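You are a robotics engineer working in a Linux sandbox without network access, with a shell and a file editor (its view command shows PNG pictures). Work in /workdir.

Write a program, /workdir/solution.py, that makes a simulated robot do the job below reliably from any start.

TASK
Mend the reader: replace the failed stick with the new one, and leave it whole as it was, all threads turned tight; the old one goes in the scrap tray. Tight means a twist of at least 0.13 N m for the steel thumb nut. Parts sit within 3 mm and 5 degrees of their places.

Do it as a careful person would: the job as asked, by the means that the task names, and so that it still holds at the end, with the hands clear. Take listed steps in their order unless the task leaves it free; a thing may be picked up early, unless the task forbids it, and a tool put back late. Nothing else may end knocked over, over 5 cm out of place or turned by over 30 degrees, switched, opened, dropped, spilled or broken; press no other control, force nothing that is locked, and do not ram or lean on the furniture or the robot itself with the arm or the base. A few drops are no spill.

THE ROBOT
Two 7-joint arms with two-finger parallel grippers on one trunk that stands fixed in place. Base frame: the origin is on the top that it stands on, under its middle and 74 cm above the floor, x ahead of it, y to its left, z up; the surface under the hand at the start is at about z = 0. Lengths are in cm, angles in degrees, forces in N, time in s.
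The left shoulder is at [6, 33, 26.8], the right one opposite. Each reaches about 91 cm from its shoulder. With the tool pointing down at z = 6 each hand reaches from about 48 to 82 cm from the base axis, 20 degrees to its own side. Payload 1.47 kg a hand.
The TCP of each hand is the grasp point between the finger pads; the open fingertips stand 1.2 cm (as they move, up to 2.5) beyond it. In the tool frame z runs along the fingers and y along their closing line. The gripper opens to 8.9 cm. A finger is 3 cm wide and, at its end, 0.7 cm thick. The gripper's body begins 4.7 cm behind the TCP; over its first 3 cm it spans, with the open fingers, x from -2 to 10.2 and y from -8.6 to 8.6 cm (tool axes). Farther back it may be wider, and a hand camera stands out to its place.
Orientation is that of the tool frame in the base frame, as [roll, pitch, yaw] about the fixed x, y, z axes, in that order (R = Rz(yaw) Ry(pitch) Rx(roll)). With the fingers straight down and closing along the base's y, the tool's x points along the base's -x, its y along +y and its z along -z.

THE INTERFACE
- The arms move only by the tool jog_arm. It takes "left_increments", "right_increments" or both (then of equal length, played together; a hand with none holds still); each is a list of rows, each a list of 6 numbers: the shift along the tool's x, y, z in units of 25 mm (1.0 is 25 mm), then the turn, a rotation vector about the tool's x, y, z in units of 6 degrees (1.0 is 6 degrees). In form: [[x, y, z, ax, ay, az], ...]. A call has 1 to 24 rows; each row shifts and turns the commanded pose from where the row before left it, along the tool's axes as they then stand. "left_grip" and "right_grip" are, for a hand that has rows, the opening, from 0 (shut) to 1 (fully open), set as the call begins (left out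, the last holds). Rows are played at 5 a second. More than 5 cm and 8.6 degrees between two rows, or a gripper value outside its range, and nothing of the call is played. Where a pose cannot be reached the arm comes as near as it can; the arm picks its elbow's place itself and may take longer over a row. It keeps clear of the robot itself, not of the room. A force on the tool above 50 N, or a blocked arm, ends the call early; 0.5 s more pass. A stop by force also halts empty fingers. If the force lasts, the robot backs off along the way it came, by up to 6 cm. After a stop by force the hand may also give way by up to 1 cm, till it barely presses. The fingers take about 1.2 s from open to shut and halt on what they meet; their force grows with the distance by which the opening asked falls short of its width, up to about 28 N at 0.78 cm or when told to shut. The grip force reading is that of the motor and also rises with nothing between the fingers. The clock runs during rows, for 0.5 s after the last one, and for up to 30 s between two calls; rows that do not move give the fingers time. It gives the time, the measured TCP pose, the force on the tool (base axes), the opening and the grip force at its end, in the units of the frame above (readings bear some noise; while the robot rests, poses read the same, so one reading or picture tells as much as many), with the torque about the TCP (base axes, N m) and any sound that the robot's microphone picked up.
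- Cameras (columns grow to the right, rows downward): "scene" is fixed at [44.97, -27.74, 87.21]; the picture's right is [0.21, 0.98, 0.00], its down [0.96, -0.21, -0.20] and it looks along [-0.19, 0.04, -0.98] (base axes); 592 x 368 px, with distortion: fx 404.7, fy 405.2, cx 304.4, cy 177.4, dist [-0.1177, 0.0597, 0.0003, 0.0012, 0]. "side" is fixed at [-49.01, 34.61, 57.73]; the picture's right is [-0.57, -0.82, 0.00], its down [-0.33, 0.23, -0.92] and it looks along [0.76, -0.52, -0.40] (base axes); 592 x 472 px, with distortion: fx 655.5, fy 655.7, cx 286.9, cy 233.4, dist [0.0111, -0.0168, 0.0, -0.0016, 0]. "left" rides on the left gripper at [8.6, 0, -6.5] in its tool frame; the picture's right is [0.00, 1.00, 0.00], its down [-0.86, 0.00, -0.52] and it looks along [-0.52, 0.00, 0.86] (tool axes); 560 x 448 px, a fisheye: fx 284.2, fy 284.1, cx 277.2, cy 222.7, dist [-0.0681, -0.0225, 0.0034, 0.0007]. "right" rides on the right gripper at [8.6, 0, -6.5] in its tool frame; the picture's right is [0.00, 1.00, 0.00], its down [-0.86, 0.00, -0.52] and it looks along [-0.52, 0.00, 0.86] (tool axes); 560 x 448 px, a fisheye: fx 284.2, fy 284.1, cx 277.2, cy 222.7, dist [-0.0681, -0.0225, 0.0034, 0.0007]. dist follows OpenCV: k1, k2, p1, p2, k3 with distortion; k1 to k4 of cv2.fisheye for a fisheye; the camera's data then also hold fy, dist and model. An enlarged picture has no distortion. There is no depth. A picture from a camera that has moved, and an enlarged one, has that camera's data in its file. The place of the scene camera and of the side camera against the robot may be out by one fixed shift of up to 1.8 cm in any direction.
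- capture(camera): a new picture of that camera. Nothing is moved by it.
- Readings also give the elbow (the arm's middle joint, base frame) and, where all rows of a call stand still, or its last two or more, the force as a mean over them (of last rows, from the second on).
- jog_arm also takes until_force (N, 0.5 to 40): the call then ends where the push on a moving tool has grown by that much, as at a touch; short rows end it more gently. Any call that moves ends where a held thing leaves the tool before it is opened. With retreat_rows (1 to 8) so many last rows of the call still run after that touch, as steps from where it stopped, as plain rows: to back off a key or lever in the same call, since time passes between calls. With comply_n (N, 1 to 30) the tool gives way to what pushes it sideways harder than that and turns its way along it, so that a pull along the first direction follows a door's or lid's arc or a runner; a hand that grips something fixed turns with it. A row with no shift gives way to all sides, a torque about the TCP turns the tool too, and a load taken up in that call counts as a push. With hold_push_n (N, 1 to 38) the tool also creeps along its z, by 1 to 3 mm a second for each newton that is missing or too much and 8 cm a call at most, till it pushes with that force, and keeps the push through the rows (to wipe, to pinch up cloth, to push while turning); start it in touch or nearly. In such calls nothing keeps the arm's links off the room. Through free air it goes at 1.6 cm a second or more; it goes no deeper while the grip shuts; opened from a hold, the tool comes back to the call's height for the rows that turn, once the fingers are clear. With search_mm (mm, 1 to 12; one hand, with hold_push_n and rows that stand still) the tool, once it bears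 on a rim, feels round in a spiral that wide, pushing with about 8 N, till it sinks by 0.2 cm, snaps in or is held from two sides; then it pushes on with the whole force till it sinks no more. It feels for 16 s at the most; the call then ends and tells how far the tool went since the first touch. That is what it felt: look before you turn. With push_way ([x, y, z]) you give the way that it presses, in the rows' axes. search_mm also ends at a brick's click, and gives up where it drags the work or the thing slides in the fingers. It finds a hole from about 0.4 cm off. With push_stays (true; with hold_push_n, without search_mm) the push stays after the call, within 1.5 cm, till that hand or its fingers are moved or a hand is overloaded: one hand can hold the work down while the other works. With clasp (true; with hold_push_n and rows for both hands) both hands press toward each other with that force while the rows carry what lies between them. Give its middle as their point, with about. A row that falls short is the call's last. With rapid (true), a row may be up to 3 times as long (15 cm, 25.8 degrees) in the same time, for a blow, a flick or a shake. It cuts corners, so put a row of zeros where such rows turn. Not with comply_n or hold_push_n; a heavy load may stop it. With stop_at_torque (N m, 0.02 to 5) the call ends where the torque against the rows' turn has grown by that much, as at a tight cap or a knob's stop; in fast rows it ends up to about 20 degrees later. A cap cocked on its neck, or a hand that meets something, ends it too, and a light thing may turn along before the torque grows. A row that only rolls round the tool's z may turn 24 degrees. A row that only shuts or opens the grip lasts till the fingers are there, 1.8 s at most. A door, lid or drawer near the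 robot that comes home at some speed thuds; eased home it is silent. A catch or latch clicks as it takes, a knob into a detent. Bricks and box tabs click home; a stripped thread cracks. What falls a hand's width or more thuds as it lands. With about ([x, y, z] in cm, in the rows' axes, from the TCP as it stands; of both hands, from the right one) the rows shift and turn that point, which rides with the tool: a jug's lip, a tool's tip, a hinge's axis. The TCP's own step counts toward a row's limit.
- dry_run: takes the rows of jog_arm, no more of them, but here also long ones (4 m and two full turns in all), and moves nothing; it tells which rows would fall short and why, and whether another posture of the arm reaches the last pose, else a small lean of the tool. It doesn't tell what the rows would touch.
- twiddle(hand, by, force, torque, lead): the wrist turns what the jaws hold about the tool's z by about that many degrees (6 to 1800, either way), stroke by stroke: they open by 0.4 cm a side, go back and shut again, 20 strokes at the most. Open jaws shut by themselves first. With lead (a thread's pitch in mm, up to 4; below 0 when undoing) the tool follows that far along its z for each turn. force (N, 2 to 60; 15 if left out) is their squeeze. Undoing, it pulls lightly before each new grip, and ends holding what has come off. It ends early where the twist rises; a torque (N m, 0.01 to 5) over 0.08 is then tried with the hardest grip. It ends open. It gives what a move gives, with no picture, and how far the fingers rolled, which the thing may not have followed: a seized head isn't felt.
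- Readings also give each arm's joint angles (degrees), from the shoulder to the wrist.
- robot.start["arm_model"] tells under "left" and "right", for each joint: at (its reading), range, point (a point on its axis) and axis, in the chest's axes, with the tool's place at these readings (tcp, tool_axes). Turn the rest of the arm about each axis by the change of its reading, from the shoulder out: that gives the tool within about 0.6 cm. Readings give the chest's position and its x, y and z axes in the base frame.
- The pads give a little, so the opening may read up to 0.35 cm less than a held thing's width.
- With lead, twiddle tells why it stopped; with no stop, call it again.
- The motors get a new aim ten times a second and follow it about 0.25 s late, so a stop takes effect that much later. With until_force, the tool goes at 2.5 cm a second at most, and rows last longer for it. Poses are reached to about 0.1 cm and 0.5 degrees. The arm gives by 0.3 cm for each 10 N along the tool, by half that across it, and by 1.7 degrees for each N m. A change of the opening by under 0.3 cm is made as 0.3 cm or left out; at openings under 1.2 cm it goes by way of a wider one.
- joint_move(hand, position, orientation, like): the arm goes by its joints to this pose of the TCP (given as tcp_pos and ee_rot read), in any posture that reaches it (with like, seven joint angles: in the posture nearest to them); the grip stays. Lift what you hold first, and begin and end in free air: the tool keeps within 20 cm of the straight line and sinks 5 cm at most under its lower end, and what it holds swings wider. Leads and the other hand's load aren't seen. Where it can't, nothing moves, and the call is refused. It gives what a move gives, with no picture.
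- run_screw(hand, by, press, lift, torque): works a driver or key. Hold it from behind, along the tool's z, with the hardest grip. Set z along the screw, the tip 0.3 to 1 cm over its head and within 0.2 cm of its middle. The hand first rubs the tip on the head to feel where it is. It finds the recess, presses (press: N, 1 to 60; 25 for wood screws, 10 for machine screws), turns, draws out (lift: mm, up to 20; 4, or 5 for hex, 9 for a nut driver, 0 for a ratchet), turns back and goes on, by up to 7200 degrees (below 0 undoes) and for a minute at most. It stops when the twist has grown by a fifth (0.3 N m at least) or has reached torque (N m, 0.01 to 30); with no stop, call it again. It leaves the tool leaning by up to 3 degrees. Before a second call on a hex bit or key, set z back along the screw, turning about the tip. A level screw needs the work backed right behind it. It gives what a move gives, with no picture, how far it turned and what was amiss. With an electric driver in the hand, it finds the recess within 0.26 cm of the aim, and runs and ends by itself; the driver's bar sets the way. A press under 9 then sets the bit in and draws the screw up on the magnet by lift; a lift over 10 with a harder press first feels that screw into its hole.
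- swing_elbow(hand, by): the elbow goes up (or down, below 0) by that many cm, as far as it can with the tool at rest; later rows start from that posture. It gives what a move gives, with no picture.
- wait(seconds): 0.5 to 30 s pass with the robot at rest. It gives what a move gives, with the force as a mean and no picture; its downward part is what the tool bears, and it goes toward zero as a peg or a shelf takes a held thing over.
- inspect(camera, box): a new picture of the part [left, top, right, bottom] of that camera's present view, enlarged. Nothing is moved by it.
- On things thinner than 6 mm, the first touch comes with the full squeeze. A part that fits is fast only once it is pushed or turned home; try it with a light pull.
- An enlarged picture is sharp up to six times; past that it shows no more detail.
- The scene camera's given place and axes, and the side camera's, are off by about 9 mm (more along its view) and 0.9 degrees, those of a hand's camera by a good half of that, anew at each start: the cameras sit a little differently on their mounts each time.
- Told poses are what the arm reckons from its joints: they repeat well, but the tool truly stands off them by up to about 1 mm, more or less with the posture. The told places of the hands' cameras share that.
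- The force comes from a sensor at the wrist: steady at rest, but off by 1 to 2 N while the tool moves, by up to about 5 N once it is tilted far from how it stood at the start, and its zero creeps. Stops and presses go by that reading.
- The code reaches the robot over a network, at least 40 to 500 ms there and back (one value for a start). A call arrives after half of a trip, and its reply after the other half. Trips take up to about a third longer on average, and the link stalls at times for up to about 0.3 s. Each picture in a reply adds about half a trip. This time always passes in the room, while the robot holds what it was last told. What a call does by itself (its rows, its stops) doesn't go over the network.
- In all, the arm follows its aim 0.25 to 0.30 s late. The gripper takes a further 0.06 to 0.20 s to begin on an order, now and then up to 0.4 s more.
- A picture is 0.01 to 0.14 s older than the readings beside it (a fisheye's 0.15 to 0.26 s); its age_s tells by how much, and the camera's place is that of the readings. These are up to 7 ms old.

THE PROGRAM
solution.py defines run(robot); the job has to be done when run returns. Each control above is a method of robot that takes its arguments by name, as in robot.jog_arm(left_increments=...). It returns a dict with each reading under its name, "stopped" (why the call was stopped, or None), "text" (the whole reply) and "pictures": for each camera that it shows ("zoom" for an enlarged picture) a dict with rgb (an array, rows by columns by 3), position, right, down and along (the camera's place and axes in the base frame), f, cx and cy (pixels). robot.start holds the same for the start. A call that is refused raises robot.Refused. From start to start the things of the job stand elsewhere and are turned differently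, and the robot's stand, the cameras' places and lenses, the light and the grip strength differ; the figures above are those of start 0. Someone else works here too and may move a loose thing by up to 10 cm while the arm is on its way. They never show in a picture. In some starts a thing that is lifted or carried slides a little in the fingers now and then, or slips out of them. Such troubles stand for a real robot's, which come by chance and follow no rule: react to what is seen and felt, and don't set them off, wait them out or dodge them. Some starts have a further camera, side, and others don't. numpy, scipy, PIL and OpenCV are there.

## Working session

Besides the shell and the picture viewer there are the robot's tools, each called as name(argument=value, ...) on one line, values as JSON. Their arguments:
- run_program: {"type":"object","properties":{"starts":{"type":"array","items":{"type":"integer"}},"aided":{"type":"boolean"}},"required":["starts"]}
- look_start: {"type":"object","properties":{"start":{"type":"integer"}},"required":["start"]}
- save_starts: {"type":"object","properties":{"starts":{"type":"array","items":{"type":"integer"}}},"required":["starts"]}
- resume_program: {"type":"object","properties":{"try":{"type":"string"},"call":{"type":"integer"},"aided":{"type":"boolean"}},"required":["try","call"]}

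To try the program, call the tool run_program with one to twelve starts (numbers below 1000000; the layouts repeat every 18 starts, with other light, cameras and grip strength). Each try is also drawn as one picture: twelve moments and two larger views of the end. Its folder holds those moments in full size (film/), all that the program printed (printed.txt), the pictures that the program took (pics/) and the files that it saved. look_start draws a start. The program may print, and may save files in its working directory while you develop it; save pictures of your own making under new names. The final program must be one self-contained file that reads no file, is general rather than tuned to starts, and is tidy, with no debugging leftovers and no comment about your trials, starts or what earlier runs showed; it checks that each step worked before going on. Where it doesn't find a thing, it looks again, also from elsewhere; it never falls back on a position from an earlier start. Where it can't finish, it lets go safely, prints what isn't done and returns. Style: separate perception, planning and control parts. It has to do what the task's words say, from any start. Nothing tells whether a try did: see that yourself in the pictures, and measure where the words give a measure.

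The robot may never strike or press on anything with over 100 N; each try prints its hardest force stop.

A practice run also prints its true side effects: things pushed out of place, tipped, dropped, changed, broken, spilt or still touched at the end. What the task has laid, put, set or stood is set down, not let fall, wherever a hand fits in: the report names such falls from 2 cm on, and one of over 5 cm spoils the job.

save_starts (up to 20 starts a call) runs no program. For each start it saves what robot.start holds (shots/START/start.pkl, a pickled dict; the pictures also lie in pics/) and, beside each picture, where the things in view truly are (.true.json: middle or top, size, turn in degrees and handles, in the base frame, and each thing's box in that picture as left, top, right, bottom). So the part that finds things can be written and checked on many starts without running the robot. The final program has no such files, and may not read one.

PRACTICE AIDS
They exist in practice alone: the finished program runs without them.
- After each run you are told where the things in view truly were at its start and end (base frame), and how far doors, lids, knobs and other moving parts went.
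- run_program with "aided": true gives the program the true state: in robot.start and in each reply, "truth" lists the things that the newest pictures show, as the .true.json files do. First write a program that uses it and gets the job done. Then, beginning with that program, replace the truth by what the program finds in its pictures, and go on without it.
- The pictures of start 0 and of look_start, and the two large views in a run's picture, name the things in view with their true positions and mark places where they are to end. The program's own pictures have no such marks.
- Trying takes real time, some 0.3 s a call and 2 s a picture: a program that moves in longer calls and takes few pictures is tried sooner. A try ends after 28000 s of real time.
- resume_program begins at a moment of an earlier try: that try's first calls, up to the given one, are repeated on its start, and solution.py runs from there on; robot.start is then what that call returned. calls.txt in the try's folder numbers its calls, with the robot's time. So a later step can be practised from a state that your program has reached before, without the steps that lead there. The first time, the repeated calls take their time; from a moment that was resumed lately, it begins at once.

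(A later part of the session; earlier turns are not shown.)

run_program(starts=[20,21,22,23,219,215,221,212,214,217], aided=true)

```text
start 20: the program ran to its end; ended at 144 s after 61 calls; force stops 0; side effects: none; picture: runs/060_start20/film.png
truly, at the start (base frame, cm): reader base middle [29.4, -1.4, 2.0], turned -131.0 degrees; heat sink middle [29.4, -1.4, 3.1], turned -131.0 degrees; fan hood middle [29.4, -1.4, 3.8], turned -131.0 degrees; new stick middle [13.7, -14.3, 0.4], turned 26.0 degrees; steel thumb nut middle [34.6, 4.6, 3.5], turned -131.0 degrees; steel thumb nut middle [24.2, -7.5, 3.5], turned -131.0 degrees; scrap tray top [30.0, -23.3, 0.4], turned -90.0 degrees; reader leaflet middle [59.4, -4.2, 13.3], turned -83.0 degrees; side panel middle [42.1, 26.7, 5.8], turned -90.0 degrees; side panel middle [38.5, 26.7, 5.8], turned -90.0 degrees; side panel holder middle [40.0, 26.7, 0.8], turned -90.0 degrees; red thumb nut middle [28.5, 18.2, 0.6], turned -90.0 degrees; red thumb nut middle [28.5, 23.7, 0.6], turned -90.0 degrees; scrap tray middle [30.0, -23.3, 1.1], turned -90.0 degrees; backup cell middle [19.5, 19.2, 2.5], turned -90.0 degrees; red thumb nut middle [28.5, 29.2, 0.6], turned -90.0 degrees
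truly, at the end (base frame, cm): reader base middle [29.4, -1.4, 2.0], turned -131.0 degrees; heat sink middle [29.4, -1.4, 3.1], turned -131.0 degrees; fan hood middle [29.4, -1.4, 3.8], turned -131.0 degrees; new stick middle [13.7, -14.3, 0.4], turned 26.0 degrees; steel thumb nut middle [34.6, 4.6, 3.5], turned -131.0 degrees; steel thumb nut middle [24.2, -7.5, 3.5], turned -131.0 degrees; scrap tray top [30.0, -23.3, 0.4], turned -90.0 degrees; scrap tray middle [30.0, -23.3, 1.1], turned -90.0 degrees; red thumb nut middle [28.5, 18.2, 0.6], turned -90.0 degrees; backup cell middle [19.5, 19.2, 2.5], turned -90.0 degrees; red thumb nut middle [28.5, 23.7, 0.6], turned -90.0 degrees; case fan middle [20.5, 25.7, 2.9], turned -90.0 degrees; reader leaflet middle [59.4, -4.2, 13.3], turned -83.0 degrees; dust filter middle [20.5, 29.1, 4.0], turned -90.0 degrees; side panel middle [38.5, 26.7, 5.8], turned -90.0 degrees; red thumb nut middle [28.5, 29.2, 0.6], turned -90.0 degrees
== 0 [0 0s] find the reader, the new stick and the tray
== 1 [52 116s] take the first nut off
FAILED the robot refused a move (row 2 steps farther than a row can; nothing moved)
END calls 61 sim 144 real 166 cpu 23

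start 21: the program ran to its end; ended at 212 s after 145 calls; force stops 0; side effects: nvme hood is still touched; picture: runs/060_start21/film.png
truly, at the start (base frame, cm): reader base middle [25.8, 5.0, 2.0], turned -93.0 degrees; heat sink middle [25.8, 5.0, 3.1], turned -93.0 degrees; fan hood middle [25.8, 5.0, 3.8], turned -93.0 degrees; new stick middle [22.4, -21.6, 0.4], turned 33.0 degrees; retaining plug middle [26.0, 9.2, 1.8], turned -93.0 degrees; steel thumb nut middle [26.2, 13.0, 3.5], turned -93.0 degrees; steel thumb nut middle [25.4, -3.0, 3.5], turned -93.0 degrees; failed stick middle [25.8, 4.7, 1.8], turned -3.0 degrees; scrap tray top [10.8, -18.5, 0.4], turned -55.0 degrees; side panel middle [42.1, 26.7, 5.8], turned -90.0 degrees; side panel middle [38.5, 26.7, 5.8], turned -90.0 degrees; reader leaflet middle [59.9, 3.1, 13.3], turned -86.0 degrees; side panel holder middle [40.0, 26.7, 0.8], turned -90.0 degrees; red thumb nut middle [28.5, 18.2, 0.6], turned -90.0 degrees; red thumb nut middle [28.5, 23.7, 0.6], turned -90.0 degrees; red thumb nut middle [28.5, 29.2, 0.6], turned -90.0 degrees
truly, at the end (base frame, cm): reader base middle [25.6, 5.6, 2.0], turned -93.0 degrees; heat sink middle [25.6, 5.6, 3.1], turned -93.0 degrees; fan hood middle [25.6, 5.6, 3.8], turned -93.0 degrees; new stick middle [22.4, -21.6, 0.4], turned 33.0 degrees; retaining plug middle [25.9, 9.8, 1.8], turned -93.0 degrees; steel thumb nut middle [26.1, 13.6, 3.5], turned -93.0 degrees; steel thumb nut middle [25.2, -2.4, 3.5], turned -93.0 degrees; failed stick middle [25.6, 5.3, 1.8], turned -3.0 degrees; scrap tray top [10.8, -18.5, 0.4], turned -55.0 degrees; red thumb nut middle [28.5, 18.2, 0.6], turned -90.0 degrees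; backup cell middle [19.5, 19.2, 2.5], turned -90.0 degrees; scrap tray middle [10.8, -18.5, 1.1], turned -55.0 degrees; red thumb nut middle [28.5, 23.7, 0.6], turned -90.0 degrees; case fan middle [20.5, 25.7, 2.9], turned -90.0 degrees; dust filter middle [20.5, 29.1, 4.0], turned -90.0 degrees; side panel middle [38.5, 26.7, 5.8], turned -90.0 degrees
== 0 [0 0s] find the reader, the new stick and the tray
== 1 [136 192s] take the first nut off
FAILED the robot refused a move (row 2 steps farther than a row can; nothing moved)
END calls 145 sim 212 real 265 cpu 46

start 22: the program ran to its end; ended at 151 s after 61 calls; force stops 0; side effects: nvme hood is still touched; picture: runs/060_start22/film.png
truly, at the start (base frame, cm): reader base middle [30.1, 5.2, 2.0], turned -92.0 degrees; heat sink middle [30.1, 5.2, 3.1], turned -92.0 degrees; fan hood middle [30.1, 5.2, 3.8], turned -92.0 degrees; new stick middle [12.5, -11.9, 0.4], turned -13.0 degrees; steel thumb nut middle [30.3, 13.2, 3.5], turned -92.0 degrees; steel thumb nut middle [29.8, -2.8, 3.5], turned -92.0 degrees; scrap tray top [30.2, -12.1, 0.4], turned 2.0 degrees; side panel middle [42.1, 26.7, 5.8], turned -90.0 degrees; side panel middle [38.5, 26.7, 5.8], turned -90.0 degrees; side panel holder middle [40.0, 26.7, 0.8], turned -90.0 degrees; reader leaflet middle [56.2, -15.0, 13.3], turned -85.0 degrees; scrap tray middle [30.2, -12.1, 1.1], turned 2.0 degrees; red thumb nut middle [28.5, 23.7, 0.6], turned -90.0 degrees; red thumb nut middle [28.5, 18.2, 0.6], turned -90.0 degrees; red thumb nut middle [28.5, 29.2, 0.6], turned -90.0 degrees; red thumb nut middle [28.5, 34.7, 0.6], turned -90.0 degrees
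truly, at the end (base frame, cm): reader base middle [29.9, 5.8, 2.0], turned -92.0 degrees; heat sink middle [29.9, 5.8, 3.1], turned -92.0 degrees; fan hood middle [29.9, 5.8, 3.8], turned -92.0 degrees; new stick middle [12.5, -11.9, 0.4], turned -13.0 degrees; steel thumb nut middle [30.2, 13.8, 3.5], turned -92.0 degrees; steel thumb nut middle [29.6, -2.2, 3.5], turned -92.0 degrees; scrap tray top [30.2, -12.1, 0.4], turned 2.0 degrees; scrap tray middle [30.2, -12.1, 1.1], turned 2.0 degrees; red thumb nut middle [28.5, 18.2, 0.6], turned -90.0 degrees; backup cell middle [19.5, 19.2, 2.5], turned -90.0 degrees; red thumb nut middle [28.5, 23.7, 0.6], turned -90.0 degrees; reader leaflet middle [56.2, -15.0, 13.3], turned -85.0 degrees; case fan middle [20.5, 25.7, 2.9], turned -90.0 degrees; side panel middle [38.5, 26.7, 5.8], turned -90.0 degrees; side panel holder middle [40.0, 26.7, 0.8], turned -90.0 degrees; side panel middle [42.1, 26.7, 5.8], turned -90.0 degrees
== 0 [0 0s] find the reader, the new stick and the tray
== 1 [52 121s] take the first nut off
FAILED the robot refused a move (row 2 steps farther than a row can; nothing moved)
END calls 61 sim 150 real 176 cpu 24

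start 23: the program ran to its end; ended at 175 s after 83 calls; force stops 0; side effects: nvme hood is still touched; picture: runs/060_start23/film.png
truly, at the start (base frame, cm): reader base middle [21.0, -3.7, 2.0], turned -110.0 degrees; heat sink middle [21.0, -3.7, 3.1], turned -110.0 degrees; fan hood middle [21.0, -3.7, 3.8], turned -110.0 degrees; new stick middle [21.9, -29.5, 0.4], turned -24.0 degrees; steel thumb nut middle [23.7, 3.8, 3.5], turned -110.0 degrees; steel thumb nut middle [18.3, -11.2, 3.5], turned -110.0 degrees; scrap tray top [35.0, -22.6, 0.4], turned -149.0 degrees; side panel middle [47.1, 21.7, 5.8], turned -90.0 degrees; side panel middle [43.5, 21.7, 5.8], turned -90.0 degrees; reader leaflet middle [58.6, -18.4, 13.3], turned -90.0 degrees; red thumb nut middle [33.5, 13.2, 0.6], turned -90.0 degrees; side panel holder middle [45.0, 21.7, 0.8], turned -90.0 degrees; red thumb nut middle [33.5, 18.7, 0.6], turned -90.0 degrees; scrap tray middle [35.0, -22.6, 1.1], turned -149.0 degrees; backup cell middle [24.5, 14.2, 2.5], turned -90.0 degrees; case fan middle [25.5, 20.7, 2.9], turned -90.0 degrees
truly, at the end (base frame, cm): reader base middle [21.0, -3.1, 2.0], turned -110.0 degrees; heat sink middle [21.0, -3.1, 3.1], turned -110.0 degrees; fan hood middle [21.0, -3.1, 3.8], turned -110.0 degrees; new stick middle [21.9, -29.5, 0.4], turned -24.0 degrees; steel thumb nut middle [23.8, 4.4, 3.5], turned -110.0 degrees; steel thumb nut middle [18.3, -10.6, 3.5], turned -110.0 degrees; scrap tray top [35.0, -22.6, 0.4], turned -149.0 degrees; scrap tray middle [35.0, -22.6, 1.1], turned -149.0 degrees; backup cell middle [24.5, 14.2, 2.5], turned -90.0 degrees; red thumb nut middle [33.5, 13.2, 0.6], turned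 -90.0 degrees; case fan middle [25.5, 20.7, 2.9], turned -90.0 degrees; red thumb nut middle [33.5, 18.7, 0.6], turned -90.0 degrees; dust filter middle [25.5, 24.1, 4.0], turned -90.0 degrees; raid parts holder middle [25.5, 25.7, 0.7], turned -90.0 degrees; red thumb nut middle [33.5, 24.2, 0.6], turned -90.0 degrees; cache module middle [25.5, 27.5, 2.4], turned -90.0 degrees
== 0 [0 0s] find the reader, the new stick and the tray
== 1 [74 152s] take the first nut off
FAILED the robot refused a move (row 2 steps farther than a row can; nothing moved)
END calls 83 sim 175 real 215 cpu 33

start 219: the program ran to its end; ended at 824 s after 375 calls; force stops 0; side effects: none; picture: runs/060_start219/film.png
truly, at the start (base frame, cm): reader base middle [25.8, 5.0, 2.0], turned -93.0 degrees; heat sink middle [25.8, 5.0, 3.1], turned -93.0 degrees; fan hood middle [25.8, 5.0, 3.8], turned -93.0 degrees; new stick middle [22.4, -21.6, 0.4], turned 33.0 degrees; steel thumb nut middle [26.2, 13.0, 3.5], turned -93.0 degrees; steel thumb nut middle [25.4, -2.9, 3.5], turned -93.0 degrees; scrap tray top [10.8, -18.5, 0.4], turned -55.0 degrees; side panel middle [42.1, 26.7, 5.8], turned -90.0 degrees; side panel middle [38.5, 26.7, 5.8], turned -90.0 degrees; side panel holder middle [40.0, 26.7, 0.8], turned -90.0 degrees; red thumb nut middle [28.5, 18.2, 0.6], turned -90.0 degrees; red thumb nut middle [28.5, 23.7, 0.6], turned -90.0 degrees; reader leaflet middle [59.9, 3.1, 13.3], turned -86.0 degrees; red thumb nut middle [28.5, 29.2, 0.6], turned -90.0 degrees; dust filter middle [20.5, 29.1, 4.0], turned -90.0 degrees; case fan middle [20.5, 25.7, 2.9], turned -90.0 degrees
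truly, at the end (base frame, cm): reader base middle [25.7, 5.0, 2.0], turned -93.0 degrees; heat sink middle [25.7, 5.0, 3.1], turned -93.0 degrees; fan hood middle [25.7, 5.0, 3.8], turned -93.0 degrees; new stick middle [22.4, -21.6, 0.4], turned 33.0 degrees; steel thumb nut middle [26.2, 13.0, 3.5], turned -93.0 degrees; steel thumb nut middle [25.3, -2.9, 3.9], turned 144.0 degrees; scrap tray top [10.8, -18.5, 0.4], turned -55.0 degrees; scrap tray middle [10.8, -18.5, 1.1], turned -55.0 degrees; backup cell middle [19.5, 19.2, 2.5], turned -90.0 degrees; red thumb nut middle [28.5, 23.7, 0.6], turned -90.0 degrees; case fan middle [20.5, 25.7, 2.9], turned -90.0 degrees; side panel middle [38.5, 26.7, 5.8], turned -90.0 degrees; dust filter middle [20.5, 29.1, 4.0], turned -90.0 degrees; red thumb nut middle [28.5, 29.2, 0.6], turned -90.0 degrees; reader leaflet middle [59.9, 3.1, 13.3], turned -86.0 degrees; side panel middle [42.1, 26.7, 5.8], turned -90.0 degrees
== 0 [0 0s] find the reader, the new stick and the tray
== 1 [52 116s] take the first nut off
flipped [([26.2, 13.0, 3.5], 0, -93.0), ([32.5, -12.7, 0.6], 180, -132.0)]
[240 547s] Trouble: the first nut slipped out of the fingers; looking for it.
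[282 620s] Trouble: the first nut slipped out of the fingers; looking for it.
[328 723s] Trouble: the first nut slipped out of the fingers; looking for it.
fitted [([26.2, 13.0, 3.5], 0, -93.0), ([25.3, -2.9, 3.9], 0, 144.0)]
END calls 375 sim 823 real 1113 cpu 129

start 215: the program ran to its end; ended at 829 s after 343 calls; force stops 0; side effects: none; picture: runs/060_start215/film.png
truly, at the start (base frame, cm): reader base middle [36.8, -5.4, 2.0], turned -69.0 degrees; heat sink middle [36.8, -5.4, 3.1], turned -69.0 degrees; fan hood middle [36.8, -5.4, 3.8], turned -69.0 degrees; new stick middle [22.9, -25.4, 0.4], turned 39.0 degrees; steel thumb nut middle [34.0, 2.1, 3.5], turned -69.0 degrees; steel thumb nut middle [39.6, -12.9, 3.5], turned -69.0 degrees; scrap tray top [19.3, -7.9, 0.4], turned 111.0 degrees; side panel middle [43.5, 21.7, 5.8], turned -90.0 degrees; side panel middle [47.1, 21.7, 5.8], turned -90.0 degrees; red thumb nut middle [33.5, 13.2, 0.6], turned -90.0 degrees; backup cell middle [24.5, 14.2, 2.5], turned -90.0 degrees; red thumb nut middle [33.5, 18.7, 0.6], turned -90.0 degrees; case fan middle [25.5, 20.7, 2.9], turned -90.0 degrees; dust filter middle [25.5, 24.1, 4.0], turned -90.0 degrees; reader leaflet middle [60.9, -17.9, 13.3], turned -81.0 degrees; side panel holder middle [45.0, 21.7, 0.8], turned -90.0 degrees
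truly, at the end (base frame, cm): reader base middle [36.7, -5.4, 2.0], turned -70.0 degrees; heat sink middle [36.7, -5.4, 3.1], turned -70.0 degrees; fan hood middle [36.7, -5.4, 3.8], turned -70.0 degrees; new stick middle [22.9, -25.4, 0.4], turned 39.0 degrees; steel thumb nut middle [34.0, 2.1, 3.5], turned -70.0 degrees; steel thumb nut middle [39.5, -12.9, 3.9], turned 35.0 degrees; scrap tray top [19.3, -7.9, 0.4], turned 111.0 degrees; reader leaflet middle [60.9, -17.9, 13.3], turned -81.0 degrees; scrap tray middle [19.3, -7.9, 1.1], turned 111.0 degrees; red thumb nut middle [33.5, 13.2, 0.6], turned -90.0 degrees; backup cell middle [24.5, 14.2, 2.5], turned -90.0 degrees; red thumb nut middle [33.5, 18.7, 0.6], turned -90.0 degrees; side panel middle [43.5, 21.7, 5.8], turned -90.0 degrees; side panel middle [47.1, 21.7, 5.8], turned -90.0 degrees; side panel holder middle [45.0, 21.7, 0.8], turned -90.0 degrees; case fan middle [25.5, 20.7, 2.9], turned -90.0 degrees
== 0 [0 0s] find the reader, the new stick and the tray
== 1 [62 154s] take the first nut off
flipped [([34.0, 2.1, 3.5], 0, -69.0), ([26.5, 7.1, 0.6], 180, -108.0)]
fitted [([34.0, 2.1, 3.5], 0, -70.0), ([39.5, -12.9, 3.9], 0, 35.0)]
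END calls 343 sim 828 real 1114 cpu 120

start 221: the program ran to its end; ended at 663 s after 207 calls; force stops 0; side effects: none; picture: runs/060_start221/film.png
truly, at the start (base frame, cm): reader base middle [21.0, -3.7, 2.0], turned -110.0 degrees; heat sink middle [21.0, -3.7, 3.1], turned -110.0 degrees; fan hood middle [21.0, -3.7, 3.8], turned -110.0 degrees; new stick middle [21.9, -29.5, 0.4], turned -24.0 degrees; steel thumb nut middle [23.7, 3.8, 3.5], turned -110.0 degrees; steel thumb nut middle [18.3, -11.2, 3.5], turned -110.0 degrees; scrap tray top [35.0, -22.6, 0.4], turned -149.0 degrees; side panel middle [43.5, 21.7, 5.8], turned -90.0 degrees; side panel middle [47.1, 21.7, 5.8], turned -90.0 degrees; red thumb nut middle [33.5, 13.2, 0.6], turned -90.0 degrees; backup cell middle [24.5, 14.2, 2.5], turned -90.0 degrees; red thumb nut middle [33.5, 18.7, 0.6], turned -90.0 degrees; reader leaflet middle [58.6, -18.4, 13.3], turned -90.0 degrees; scrap tray middle [35.0, -22.6, 1.1], turned -149.0 degrees; case fan middle [25.5, 20.7, 2.9], turned -90.0 degrees; side panel holder middle [45.0, 21.7, 0.8], turned -90.0 degrees
truly, at the end (base frame, cm): reader base middle [21.0, -3.7, 2.0], turned -110.0 degrees; heat sink middle [21.0, -3.7, 3.1], turned -110.0 degrees; fan hood middle [21.0, -3.7, 3.8], turned -110.0 degrees; new stick middle [41.4, -7.5, 0.4], turned 160.0 degrees; steel thumb nut middle [23.7, 3.8, 3.5], turned -110.0 degrees; steel thumb nut middle [18.3, -11.2, 3.5], turned -110.0 degrees; scrap tray top [35.0, -22.6, 0.4], turned -149.0 degrees; scrap tray middle [35.0, -22.6, 1.1], turned -149.0 degrees; reader leaflet middle [58.6, -18.4, 13.3], turned -90.0 degrees; red thumb nut middle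 [33.5, 13.2, 0.6], turned -90.0 degrees; backup cell middle [24.5, 14.2, 2.5], turned -90.0 degrees; red thumb nut middle [33.5, 18.7, 0.6], turned -90.0 degrees; side panel middle [43.5, 21.7, 5.8], turned -90.0 degrees; side panel middle [47.1, 21.7, 5.8], turned -90.0 degrees; side panel holder middle [45.0, 21.7, 0.8], turned -90.0 degrees; case fan middle [25.5, 20.7, 2.9], turned -90.0 degrees
== 0 [0 0s] find the reader, the new stick and the tray
== 1 [52 126s] take the first nut off
setup [ 38.56 -10.07   0.67] 178.9213263857044 [([38.3, -10.3, 0.4], 90, -65.0)]
[114 356s] Trouble: the new stick slipped out of the fingers; looking for it.
righted [41.58 -7.27 -0.04] 0.12679078117080092 [([41.4, -7.5, 0.4], 90, 160.0)]
END calls 207 sim 662 real 921 cpu 237

start 212: the program ran to its end; ended at 1220 s after 405 calls; force stops 0; side effects: none; picture: runs/060_start212/film.png
truly, at the start (base frame, cm): reader base middle [30.4, 2.1, 2.0], turned -106.0 degrees; heat sink middle [30.4, 2.1, 3.1], turned -106.0 degrees; fan hood middle [30.4, 2.1, 3.8], turned -106.0 degrees; new stick middle [20.7, -17.0, 0.4], turned 33.0 degrees; steel thumb nut middle [32.7, 9.8, 3.5], turned -106.0 degrees; steel thumb nut middle [28.2, -5.5, 3.5], turned -106.0 degrees; scrap tray top [30.0, -23.3, 0.4], turned -90.0 degrees; reader leaflet middle [59.1, -7.6, 13.3], turned -85.0 degrees; scrap tray middle [30.0, -23.3, 1.1], turned -90.0 degrees; side panel middle [38.5, 26.7, 5.8], turned -90.0 degrees; side panel middle [42.1, 26.7, 5.8], turned -90.0 degrees; red thumb nut middle [28.5, 18.2, 0.6], turned -90.0 degrees; side panel holder middle [40.0, 26.7, 0.8], turned -90.0 degrees; red thumb nut middle [28.5, 23.7, 0.6], turned -90.0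 degrees; backup cell middle [19.5, 19.2, 2.5], turned -90.0 degrees; case fan middle [20.5, 25.7, 2.9], turned -90.0 degrees
truly, at the end (base frame, cm): reader base middle [30.4, 2.1, 2.0], turned -106.0 degrees; heat sink middle [30.4, 2.1, 3.1], turned -106.0 degrees; fan hood middle [30.4, 2.1, 3.8], turned -106.0 degrees; new stick middle [36.0, -19.8, 0.8], turned -10.0 degrees; steel thumb nut middle [32.7, 9.8, 3.5], turned -106.0 degrees; steel thumb nut middle [28.2, -5.5, 3.5], turned -106.0 degrees; scrap tray top [33.5, -20.6, 0.4], turned -100.0 degrees; scrap tray middle [33.5, -20.6, 1.1], turned -100.0 degrees; reader leaflet middle [59.1, -7.6, 13.3], turned -85.0 degrees; red thumb nut middle [28.5, 18.2, 0.6], turned -90.0 degrees; backup cell middle [19.5, 19.2, 2.5], turned -90.0 degrees
== 0 [0 0s] find the reader, the new stick and the tray
== 1 [52 107s] take the first nut off
setup [  8.79 -14.85  -0.05] 0.14561235379408713 [([8.6, -15.0, 0.4], 90, 134.0)]
setup [40.66  3.68  0.7 ] 178.49207417997852 [([40.8, 3.9, 0.4], 90, 163.0)]
[171 478s] Trouble: the new stick slipped out of the fingers; looking for it.
[181 505s] Trouble: the fingers can't get at the new stick where it lies; trying another way.
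[222 630s] Trouble: the new stick is not where it fell; looking for it.
[261 745s] Trouble: the new stick could not be picked up; trying another way.
[264 754s] Trouble: the new stick is not where it fell; looking for it.
[287 828s] Trouble: the new stick is not where it fell; looking for it.
[312 907s] Trouble: the new stick is not where it fell; looking for it.
[345 1010s] Trouble: the new stick is not where it fell; looking for it.
[391 1163s] Trouble: the new stick is not where it fell; looking for it.
FAILED the new stick does not go into its place
END calls 405 sim 1220 real 1639 cpu 532

start 214: the program ran to its end; ended at 533 s after 197 calls; force stops 0; side effects: none; picture: runs/060_start214/film.png
truly, at the start (base frame, cm): reader base middle [32.4, -2.9, 2.0], turned -121.0 degrees; heat sink middle [32.4, -2.9, 3.1], turned -121.0 degrees; fan hood middle [32.4, -2.9, 3.8], turned -121.0 degrees; new stick middle [16.4, -21.3, 0.4], turned 38.0 degrees; retaining plug middle [34.6, 0.7, 1.8], turned -121.0 degrees; steel thumb nut middle [36.6, 3.9, 3.5], turned -121.0 degrees; steel thumb nut middle [28.3, -9.7, 3.5], turned -121.0 degrees; scrap tray top [30.0, -23.3, 0.4], turned -90.0 degrees; reader leaflet middle [57.1, -14.8, 13.3], turned -84.0 degrees; scrap tray middle [30.0, -23.3, 1.1], turned -90.0 degrees; side panel middle [38.5, 26.7, 5.8], turned -90.0 degrees; side panel middle [42.1, 26.7, 5.8], turned -90.0 degrees; red thumb nut middle [28.5, 18.2, 0.6], turned -90.0 degrees; side panel holder middle [40.0, 26.7, 0.8], turned -90.0 degrees; red thumb nut middle [28.5, 23.7, 0.6], turned -90.0 degrees; backup cell middle [19.5, 19.2, 2.5], turned -90.0 degrees
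truly, at the end (base frame, cm): reader base middle [32.4, -2.9, 2.0], turned -121.0 degrees; heat sink middle [32.4, -2.9, 3.1], turned -121.0 degrees; fan hood middle [32.4, -2.9, 3.8], turned -121.0 degrees; new stick middle [13.7, -10.9, 0.4], turned 104.0 degrees; retaining plug middle [34.6, 0.7, 1.8], turned -121.0 degrees; steel thumb nut middle [36.6, 3.9, 3.5], turned -121.0 degrees; steel thumb nut middle [28.3, -9.7, 3.5], turned -121.0 degrees; scrap tray top [30.0, -23.3, 0.4], turned -90.0 degrees; scrap tray middle [30.0, -23.3, 1.1], turned -90.0 degrees; backup cell middle [19.5, 19.2, 2.5], turned -90.0 degrees; red thumb nut middle [28.5, 18.2, 0.6], turned -90.0 degrees; case fan middle [20.5, 25.7, 2.9], turned -90.0 degrees; reader leaflet middle [57.1, -14.8, 13.3], turned -84.0 degrees; raid parts holder middle [20.5, 30.7, 0.7], turned -90.0 degrees; side panel middle [38.5, 26.7, 5.8], turned -90.0 degrees
== 0 [0 0s] find the reader, the new stick and the tray
== 1 [52 106s] take the first nut off
setup [ 10.87 -10.85  -0.  ] 0.12460732074216066 [([10.6, -11.1, 0.4], 90, 133.0)]
setup [ 37.29 -12.81   0.65] 179.4391887153832 [([37.5, -12.8, 0.4], 90, 118.0)]
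[143 385s] Trouble: the new stick had to be put down as it hung in the fingers; looking for it.
righted [ 14.   -10.82  -0.06] 0.11027853592505366 [([13.7, -10.9, 0.4], 90, 104.0)]
END calls 197 sim 533 real 764 cpu 190

start 217: the program ran to its end; ended at 715 s after 248 calls; force stops 0; side effects: none; picture: runs/060_start217/film.png
truly, at the start (base frame, cm): reader base middle [32.9, -3.1, 2.0], turned -117.0 degrees; heat sink middle [32.9, -3.1, 3.1], turned -117.0 degrees; fan hood middle [32.9, -3.1, 3.8], turned -117.0 degrees; new stick middle [20.9, -22.6, 0.4], turned -9.0 degrees; steel thumb nut middle [36.5, 4.0, 3.5], turned -117.0 degrees; steel thumb nut middle [29.2, -10.2, 3.5], turned -117.0 degrees; scrap tray top [30.0, -23.3, 0.4], turned -90.0 degrees; side panel middle [38.5, 26.7, 5.8], turned -90.0 degrees; scrap tray middle [30.0, -23.3, 1.1], turned -90.0 degrees; side panel middle [42.1, 26.7, 5.8], turned -90.0 degrees; red thumb nut middle [28.5, 18.2, 0.6], turned -90.0 degrees; reader leaflet middle [61.6, -15.6, 13.3], turned -91.0 degrees; backup cell middle [19.5, 19.2, 2.5], turned -90.0 degrees; red thumb nut middle [28.5, 23.7, 0.6], turned -90.0 degrees; side panel holder middle [40.0, 26.7, 0.8], turned -90.0 degrees; case fan middle [20.5, 25.7, 2.9], turned -90.0 degrees
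truly, at the end (base frame, cm): reader base middle [32.9, -3.1, 2.0], turned -117.0 degrees; heat sink middle [32.9, -3.1, 3.1], turned -117.0 degrees; fan hood middle [32.9, -3.1, 3.8], turned -117.0 degrees; new stick middle [14.3, -12.8, 0.4], turned 153.0 degrees; steel thumb nut middle [36.5, 4.0, 3.5], turned -117.0 degrees; steel thumb nut middle [29.2, -10.2, 3.5], turned -117.0 degrees; scrap tray top [30.0, -23.3, 0.4], turned -90.0 degrees; scrap tray middle [30.0, -23.3, 1.1], turned -90.0 degrees; backup cell middle [19.5, 19.2, 2.5], turned -90.0 degrees; red thumb nut middle [28.5, 18.2, 0.6], turned -90.0 degrees; case fan middle [20.5, 25.7, 2.9], turned -90.0 degrees; red thumb nut middle [28.5, 23.7, 0.6], turned -90.0 degrees; dust filter middle [20.5, 29.1, 4.0], turned -90.0 degrees; raid parts holder middle [20.5, 30.7, 0.7], turned -90.0 degrees; red thumb nut middle [28.5, 29.2, 0.6], turned -90.0 degrees
== 0 [0 0s] find the reader, the new stick and the tray
== 1 [51 104s] take the first nut off
setup [ 15.83 -12.68  -0.06] 0.04530145733447877 [([15.6, -12.8, 0.4], 90, 108.0)]
setup [16.73  8.41  0.66] 178.5589680969724 [([16.9, 8.1, 0.4], 90, 18.0)]
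[136 375s] Trouble: the new stick is not where it fell; looking for it.
righted [ 14.36 -12.62  -0.01] 0.08737742884730061 [([14.3, -12.8, 0.4], 90, 153.0)]
END calls 248 sim 714 real 993 cpu 259
```

```bash
cd /workdir; sed -n '/now righting/,$p' runs/060_start221/log.txt | grep -v "FALLEN new stick 1\|ROUTE\|APPROACH\|TRAVEL" | cut -c1-215 | head -34; echo; sed -n '/now righting/,$p' runs/060_start212/log.txt | grep -v "FALLEN new stick 1\|ROUTE\|APPROACH\|TRAVEL" | cut -c1-215 | head -42
```

```text
  79  226.3 PRINT now righting
  79  226.3 CHOOSE_VISIT ('left', np.int64(34)) cpu 6.0
  80  242.7   jog_a l 1 [0. 0. 0. 0. 0. 0.] grip=3.2 -> [38.56, -10.09, 12.07] [179.9, -0.1, -19.9] F [-0.2, 0.4, 0.6] T [-0.07, -0.03, 0.0] w 3.2   
  81  246.7   jog_a l 14 [ -0.05  -0.06   4.83  -0.68   0.86 -45.25] -> [38.44, -9.98, 7.28] [179.4, -0.5, 25.1] F [-0.1, 0.3, 0.5] T [-0.05, -0.01, 0.0] w 3.2   
  82  246.7 FALLEN new stick 3 0.98 [ 38.61 -10.16   0.7 ] yaw 25.5 lean 179.2 ERR [ 0.06  0.02 -0.1 ] yaw 0.5 tilt 90
  82  246.7 LOCATE True cpu 2.5
  83  252.0   jog_a l 6 [ 0.01  0.09  2.07  0.17  0.01 -0.2 ] force=6 -> [38.52, -10.11, 5.27] [179.4, -0.5, 25.6] F [-0.1, 0.6, 0.6] T [-0.11, -0.02, 0.0] w 3.2   
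  84  254.6   jog_a l 8 [-0.01  0.01  2.42 -0.02 -0.    0.04] force=5 -> [38.53, -10.07, 2.81] [179.4, -0.5, 25.6] F [-0.1, 0.5, 0.6] T [-0.08, -0.02, 0.0] w 3.2   
  84  254.6 COME_DOWN True cpu 0.0
  85  256.4   jog_a l 1 [0. 0. 0. 0. 0. 0.] grip=1.2 -> [38.54, -10.08, 2.82] [179.3, -0.5, 25.6] F [-0.3, 0.2, 0.6] T [-0.06, -0.05, 0.0] w 2.21   
  85  256.4 CLOSE_ON True cpu 0.0
  86  259.3   jog_a l 10 [ 0.01 -0.01 -2.21 -0.03  0.   -0.06] force=9 -> [38.55, -10.14, 5.05] [179.3, -0.5, 25.6] F [0.0, 0.3, 0.3] T [-0.05, 0.0, 0.0] w 2.21   
  87  265.8   jog_a l 24 [ -4.18   4.77  -1.32  -0.19  -1.16 101.08] -> [32.17, -13.28, 6.42] [179.7, -0.3, -75.5] F [-0.4, 0.3, 0.3] T [-0.05, -0.05, 0.0] w 2.21 q [ 75  25 -16 114  10  42 -22]  
  88  270.2   jog_a l 17 [ 2.43  3.47  0.46  0.16 -0.35 64.33] -> [28.09, -14.74, 5.93] [-180.0, -0.2, -139.8] F [-0.2, 0.2, 0.4] T [-0.03, -0.02, 0.0] w 2.21 q [ 67  24  -2 115   1  41 -76]  
  89  270.2 REFIT new stick on left True rating 0.97 moved [-0.02  0.02 -0.02  0.07 -0.17 -0.08] ERR [ 0.09  0.05 -0.07] yaw 0.3 tilt 90
  90  274.0   jog_a l 8 [-0.   -0.    2.54 -0.09  0.09  0.08] force=5 -> [28.05, -14.77, 3.42] [-179.9, -0.1, -139.8] F [-0.2, 0.1, 0.3] T [-0.02, -0.02, 0.01] w 2.21   
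  91  277.1   jog_a l 15 [-0.01  0.01  1.31 -0.05  0.02  0.03] force=3.5 -> [28.05, -14.81, 2.85] [-180.0, -0.2, -139.8] F [0.0, 0.0, 0.9] T [-0.03, 0.03, 0.0] w 2.21   STOP stopped in row 11 (left hand): the force 
  92  278.6   wait ([-0.1, 0.2, 0.9], [-0.04, 0.02, 0.0]) ([0.0, 0.2, 0.2], [-0.03, 0.01, 0.0]) 
  92  278.6 SET_DOWN True cpu 0.0
  93  279.9   jog_a l 1 [0. 0. 0. 0. 0. 0.] grip=3.2 -> [28.06, -14.8, 2.84] [-180.0, -0.2, -139.8] F [0.0, 0.2, 0.6] T [-0.03, -0.01, 0.0] w 3.2   
  94  281.7   jog_a l 4 [ 0.02 -0.   -4.5   0.    0.    0.  ] -> [28.02, -14.76, 7.33] [-180.0, -0.2, -139.8] F [-0.3, 0.1, 0.5] T [-0.03, -0.04, 0.0] w 3.2   
  95  283.7   jog_a l 5 [ 0.02  0.04 -5.66  0.    0.    0.  ] -> [28.01, -14.74, 12.96] [-179.9, -0.2, -139.8] F [0.0, 0.3, 0.3] T [-0.06, 0.0, 0.0] w 3.2 q [ 67  17  -2 112   1  51 -75]  
  95  283.7 CHOOSE_VISIT ('left', np.int64(5)) cpu 0.1
  96  286.1   jog_a l 6 [-0.02  0.   -3.01 -0.02 -0.2  -4.8 ] -> [28.04, -14.79, 16.0] [-180.0, 0.1, -135.0] F [-0.2, 0.2, 0.4] T [-0.05, -0.04, -0.01] w 3.2   
  97  286.1 SEARCH_FALLEN new stick [ 28.03 -14.73] 7 [([28.2, -14.7, 0.4], 90)]
 102  286.1 CHOOSE_VISIT ('left', np.int64(0)) cpu 0.0
 103  315.2   jog_a l 17 [  0.04  -0.03   4.    -0.06   0.03 -70.  ] -> [28.02, -14.74, 12.03] [-179.9, 0.1, -65.1] F [-0.1, 0.4, 0.8] T [-0.06, -0.02, -0.01] w 3.2   
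 104  315.2 FALLEN new stick 2 0.98 [ 27.97 -14.84   0.75] yaw -139.5 lean 178.7 ERR [-0.01  0.03 -0.06] yaw 0.5 tilt 90
 104  315.2 FALLEN new stick 2 0.54 [ 27.96 -14.87  -0.01] yaw -139.6 lean 0.7 ERR [-0.03  0.02 -0.01] yaw 0.4 tilt 90
 104  315.2 FALLEN new stick 2 0.54 [ 27.96 -14.87  -0.02] yaw -139.6 lean 0.8 ERR [-0.03  0.02 -0.02] yaw 0.4 tilt 90
 104  315.2 FIND_FALLEN new stick cpu 26.7
 104  315.2 CONFIRM False cpu 26.7
 104  315.2 MOVE_PART False cpu 37.8
 104  315.2 CHOOSE_VISIT ('left', np.int64(67)) cpu 5.8

  99  247.6 PRINT now righting
  99  247.6 CHOOSE_VISIT ('left', np.int64(31)) cpu 7.6
 100  264.6   jog_a l 1 [0. 0. 0. 0. 0. 0.] grip=3.2 -> [40.61, 3.67, 11.93] [-179.6, 0.0, 25.5] F [-0.4, -0.1, 0.0] T [0.02, -0.06, 0.0] w 3.19   
 101  270.2   jog_a l 24 [-0.01  0.04  1.43  1.08  0.48 80.76] -> [40.59, 3.72, 10.55] [-179.1, 0.3, -55.6] F [-0.4, -0.4, -0.3] T [0.06, -0.05, 0.01] w 3.19   
 102  274.2   jog_a l 17 [ 0.04  0.07  3.24  0.91  0.71 51.51] -> [40.63, 3.72, 7.41] [-178.7, 0.6, -107.0] F [-0.6, -0.4, 0.3] T [0.05, -0.09, 0.01] w 3.19   
 103  274.2 FALLEN new stick 3 0.72 [40.72  3.67  0.83] yaw -106.7 lean 176.8 ERR [0.02 0.03 0.03] yaw 0.3 tilt 90
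 103  274.2 LOCATE True cpu 1.9
 104  278.0   jog_a l 6 [-0.01  0.21  2.01  1.82  1.05 -0.38] force=6 -> [40.49, 3.77, 5.36] [-177.0, -0.2, -106.5] F [-0.2, -0.1, -0.1] T [0.01, -0.03, 0.0] w 3.19   
 105  280.3   jog_a l 8 [-0.01  0.    2.41  0.04  0.05  0.05] force=5 -> [40.65, 3.72, 3.05] [-176.9, -0.2, -106.5] F [-0.4, -0.1, 0.0] T [0.01, -0.05, 0.01] w 3.19   
 105  280.3 COME_DOWN True cpu 0.0
 106  281.5   jog_a l 1 [0. 0. 0. 0. 0. 0.] grip=1.2 -> [40.65, 3.72, 3.06] [-176.9, -0.2, -106.5] F [-0.4, 0.0, 0.3] T [0.0, -0.04, 0.01] w 2.21   
 106  281.5 CLOSE_ON True cpu 0.0
 107  284.3   jog_a l 11 [ 0.   -0.14 -2.26 -0.02 -0.09 -0.08] force=9 -> [40.6, 3.76, 5.34] [-176.9, -0.2, -106.5] F [-0.5, -0.1, -0.6] T [0.01, -0.06, 0.0] w 2.21   
 108  290.3   jog_a l 24 [  4.66  17.54  -4.45  -1.67  -3.57 -87.42] -> [24.02, -10.14, 9.14] [-178.6, -0.2, -19.2] F [-0.3, -0.2, 0.1] T [0.03, -0.03, -0.01] w 2.21 q [ 36  14  32 127 -12  43  57]  
 109  294.7   jog_a l 19 [-14.55   1.7    3.04  -1.4   -0.86 -62.49] -> [8.82, -14.71, 6.01] [-180.0, 0.4, 43.3] F [-0.5, -0.3, -0.6] T [0.05, -0.07, 0.0] w 2.21 q [ 59  19  28 126 -14  38 140]  
 110  294.7 REFIT new stick on left True rating 0.95 moved [-0.07  0.02  0.09 -0.04 -0.43 -0.02] ERR [ 0.07  0.04 -0.1 ] yaw 0.3 tilt 89
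 111  296.4   jog_a l 2 [ 0.07  0.05  0.    0.07  0.45 -0.08] -> [8.89, -14.73, 6.02] [-179.9, -0.4, 43.2] F [-0.2, -0.2, 0.1] T [0.04, -0.04, 0.0] w 2.21   
 112  298.6   jog_a l 8 [ 0.    0.01  2.41 -0.02 -0.05 -0.08] force=5 -> [8.9, -14.68, 3.69] [-180.0, -0.4, 43.3] F [0.1, -0.1, 0.0] T [0.01, 0.01, 0.0] w 2.21   
 113  301.2   jog_a l 15 [-0.01  0.02  1.32  0.01 -0.05 -0.05] force=3.5 -> [8.9, -14.7, 3.12] [-179.9, -0.3, 43.3] F [-0.4, -0.1, 0.5] T [0.03, -0.09, 0.0] w 2.21   STOP stopped in row 10 (left hand): the force on 
 114  302.3   wait ([-0.5, 0.3, 0.3], [0.0, -0.07, -0.01]) ([0.1, -0.1, 0.0], [0.01, 0.03, -0.01]) 
 114  302.3 SET_DOWN True cpu 0.0
 115  303.6   jog_a l 1 [0. 0. 0. 0. 0. 0.] grip=3.2 -> [8.9, -14.7, 3.11] [-179.9, -0.3, 43.7] F [-0.3, -0.1, -0.1] T [0.01, -0.06, 0.01] w 3.17   
 116  305.2   jog_a l 5 [ 0.02 -0.01 -4.5   0.    0.    0.  ] -> [8.93, -14.64, 7.6] [-179.9, -0.3, 43.8] F [-0.2, -0.3, -0.2] T [0.04, -0.04, 0.0] w 3.17   
 117  306.9   jog_a l 5 [ 0.07 -0.03 -5.39  0.   -0.   -0.27] -> [8.92, -14.6, 12.99] [-179.9, -0.3, 43.8] F [-0.4, -0.2, 0.2] T [0.03, -0.06, 0.0] w 3.17 q [ 55  10  32 124  -8  48 136]  
 117  306.9 CHOOSE_VISIT ('left', np.int64(1)) cpu 0.1
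 118  308.9   jog_a l 6 [-0.09  0.1  -3.   -0.1  -0.3  -1.2 ] -> [8.91, -14.76, 15.99] [179.7, 0.0, 44.7] F [-0.6, -0.1, 0.0] T [0.02, -0.09, 0.0] w 3.17   
 119  308.9 SEARCH_FALLEN new stick [  8.92 -14.77] 6 [([8.6, -15.0, 0.4], 90)]
 122  308.9 CHOOSE_VISIT ('left', np.int64(1)) cpu 0.1
 123  324.1   jog_a l 7 [ 4.26  4.23  0.01  0.09  0.   -0.09] -> [14.94, -14.66, 15.97] [179.7, 0.0, 45.0] F [-0.1, -0.2, 0.0] T [0.04, -0.03, 0.0] w 3.17 q [ 51   8  29 120  -5  53 128]  
 124  324.1 SEARCH_FALLEN new stick [ 14.92 -14.77] 7 [([8.6, -15.0, 0.4], 90)]
 128  324.1 CHOOSE_VISIT ('left', np.int64(2)) cpu 0.0
 129  346.1   jog_a l 24 [ -2.25   0.15 -26.01  -0.09  -0.4   95.83] -> [12.44, -14.73, 41.99] [179.7, -0.2, -50.7] F [-0.7, 0.0, -0.3] T [0.0, -0.11, 0.0] w 3.17 q [48  4 36 81 -2 95 34]  
 130  351.5   jog_a l 24 [  1.18   2.63   6.67   0.17  -0.2  134.17] -> [8.86, -14.73, 35.34] [-179.9, 0.0, 175.1] F [-0.1, -0.2, 0.2] T [0.03, -0.01, 0.01] w 3.17 q [ 44   0  42  96   0  84 -98]  
 131  353.7   jog_a l 8 [ 0.   -0.   23.33  0.   -0.    0.  ] -> [8.77, -14.74, 11.98] [-179.9, 0.0, 175.1] F [-0.2, -0.2, -0.1] T [0.04, -0.04, 0.01] w 3.17 q [ 47  13  41 124 -12  47 -90]  
 132  353.7 FALLEN new stick 2 0.88 [  8.86 -14.71   0.81] yaw 43.7 lean 178.6 ERR [0.05 0.11 0.01] yaw -0.3 tilt 90
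 132  353.7 FALLEN new stick 2 0.25 [  8.91 -14.61   0.42] yaw 43.7 lean 1.5 ERR [0.11 0.21 0.43] yaw -0.3 tilt 90
 132  353.7 FALLEN new stick 2 0.25 [  8.91 -14.61   0.42] yaw 43.7 lean 1.4 ERR [0.11 0.21 0.43] yaw -0.3 tilt 90
 132  353.7 FIND_FALLEN new stick cpu 34.3
 132  353.7 CONFIRM False cpu 34.3
 132  353.7 MOVE_PART False cpu 46.1
 132  353.7 CHOOSE_VISIT ('left', np.int64(34)) cpu 7.1
 133  368.8   jog_a l 1 [0. 0. 0. 0. 0. 0.] grip=3.2 -> [8.79, -14.74, 12.02] [-179.9, 0.0, 175.1] F [-0.2, -0.2, 0.0] T [0.03, -0.03, 0.0] w 3.17   
```

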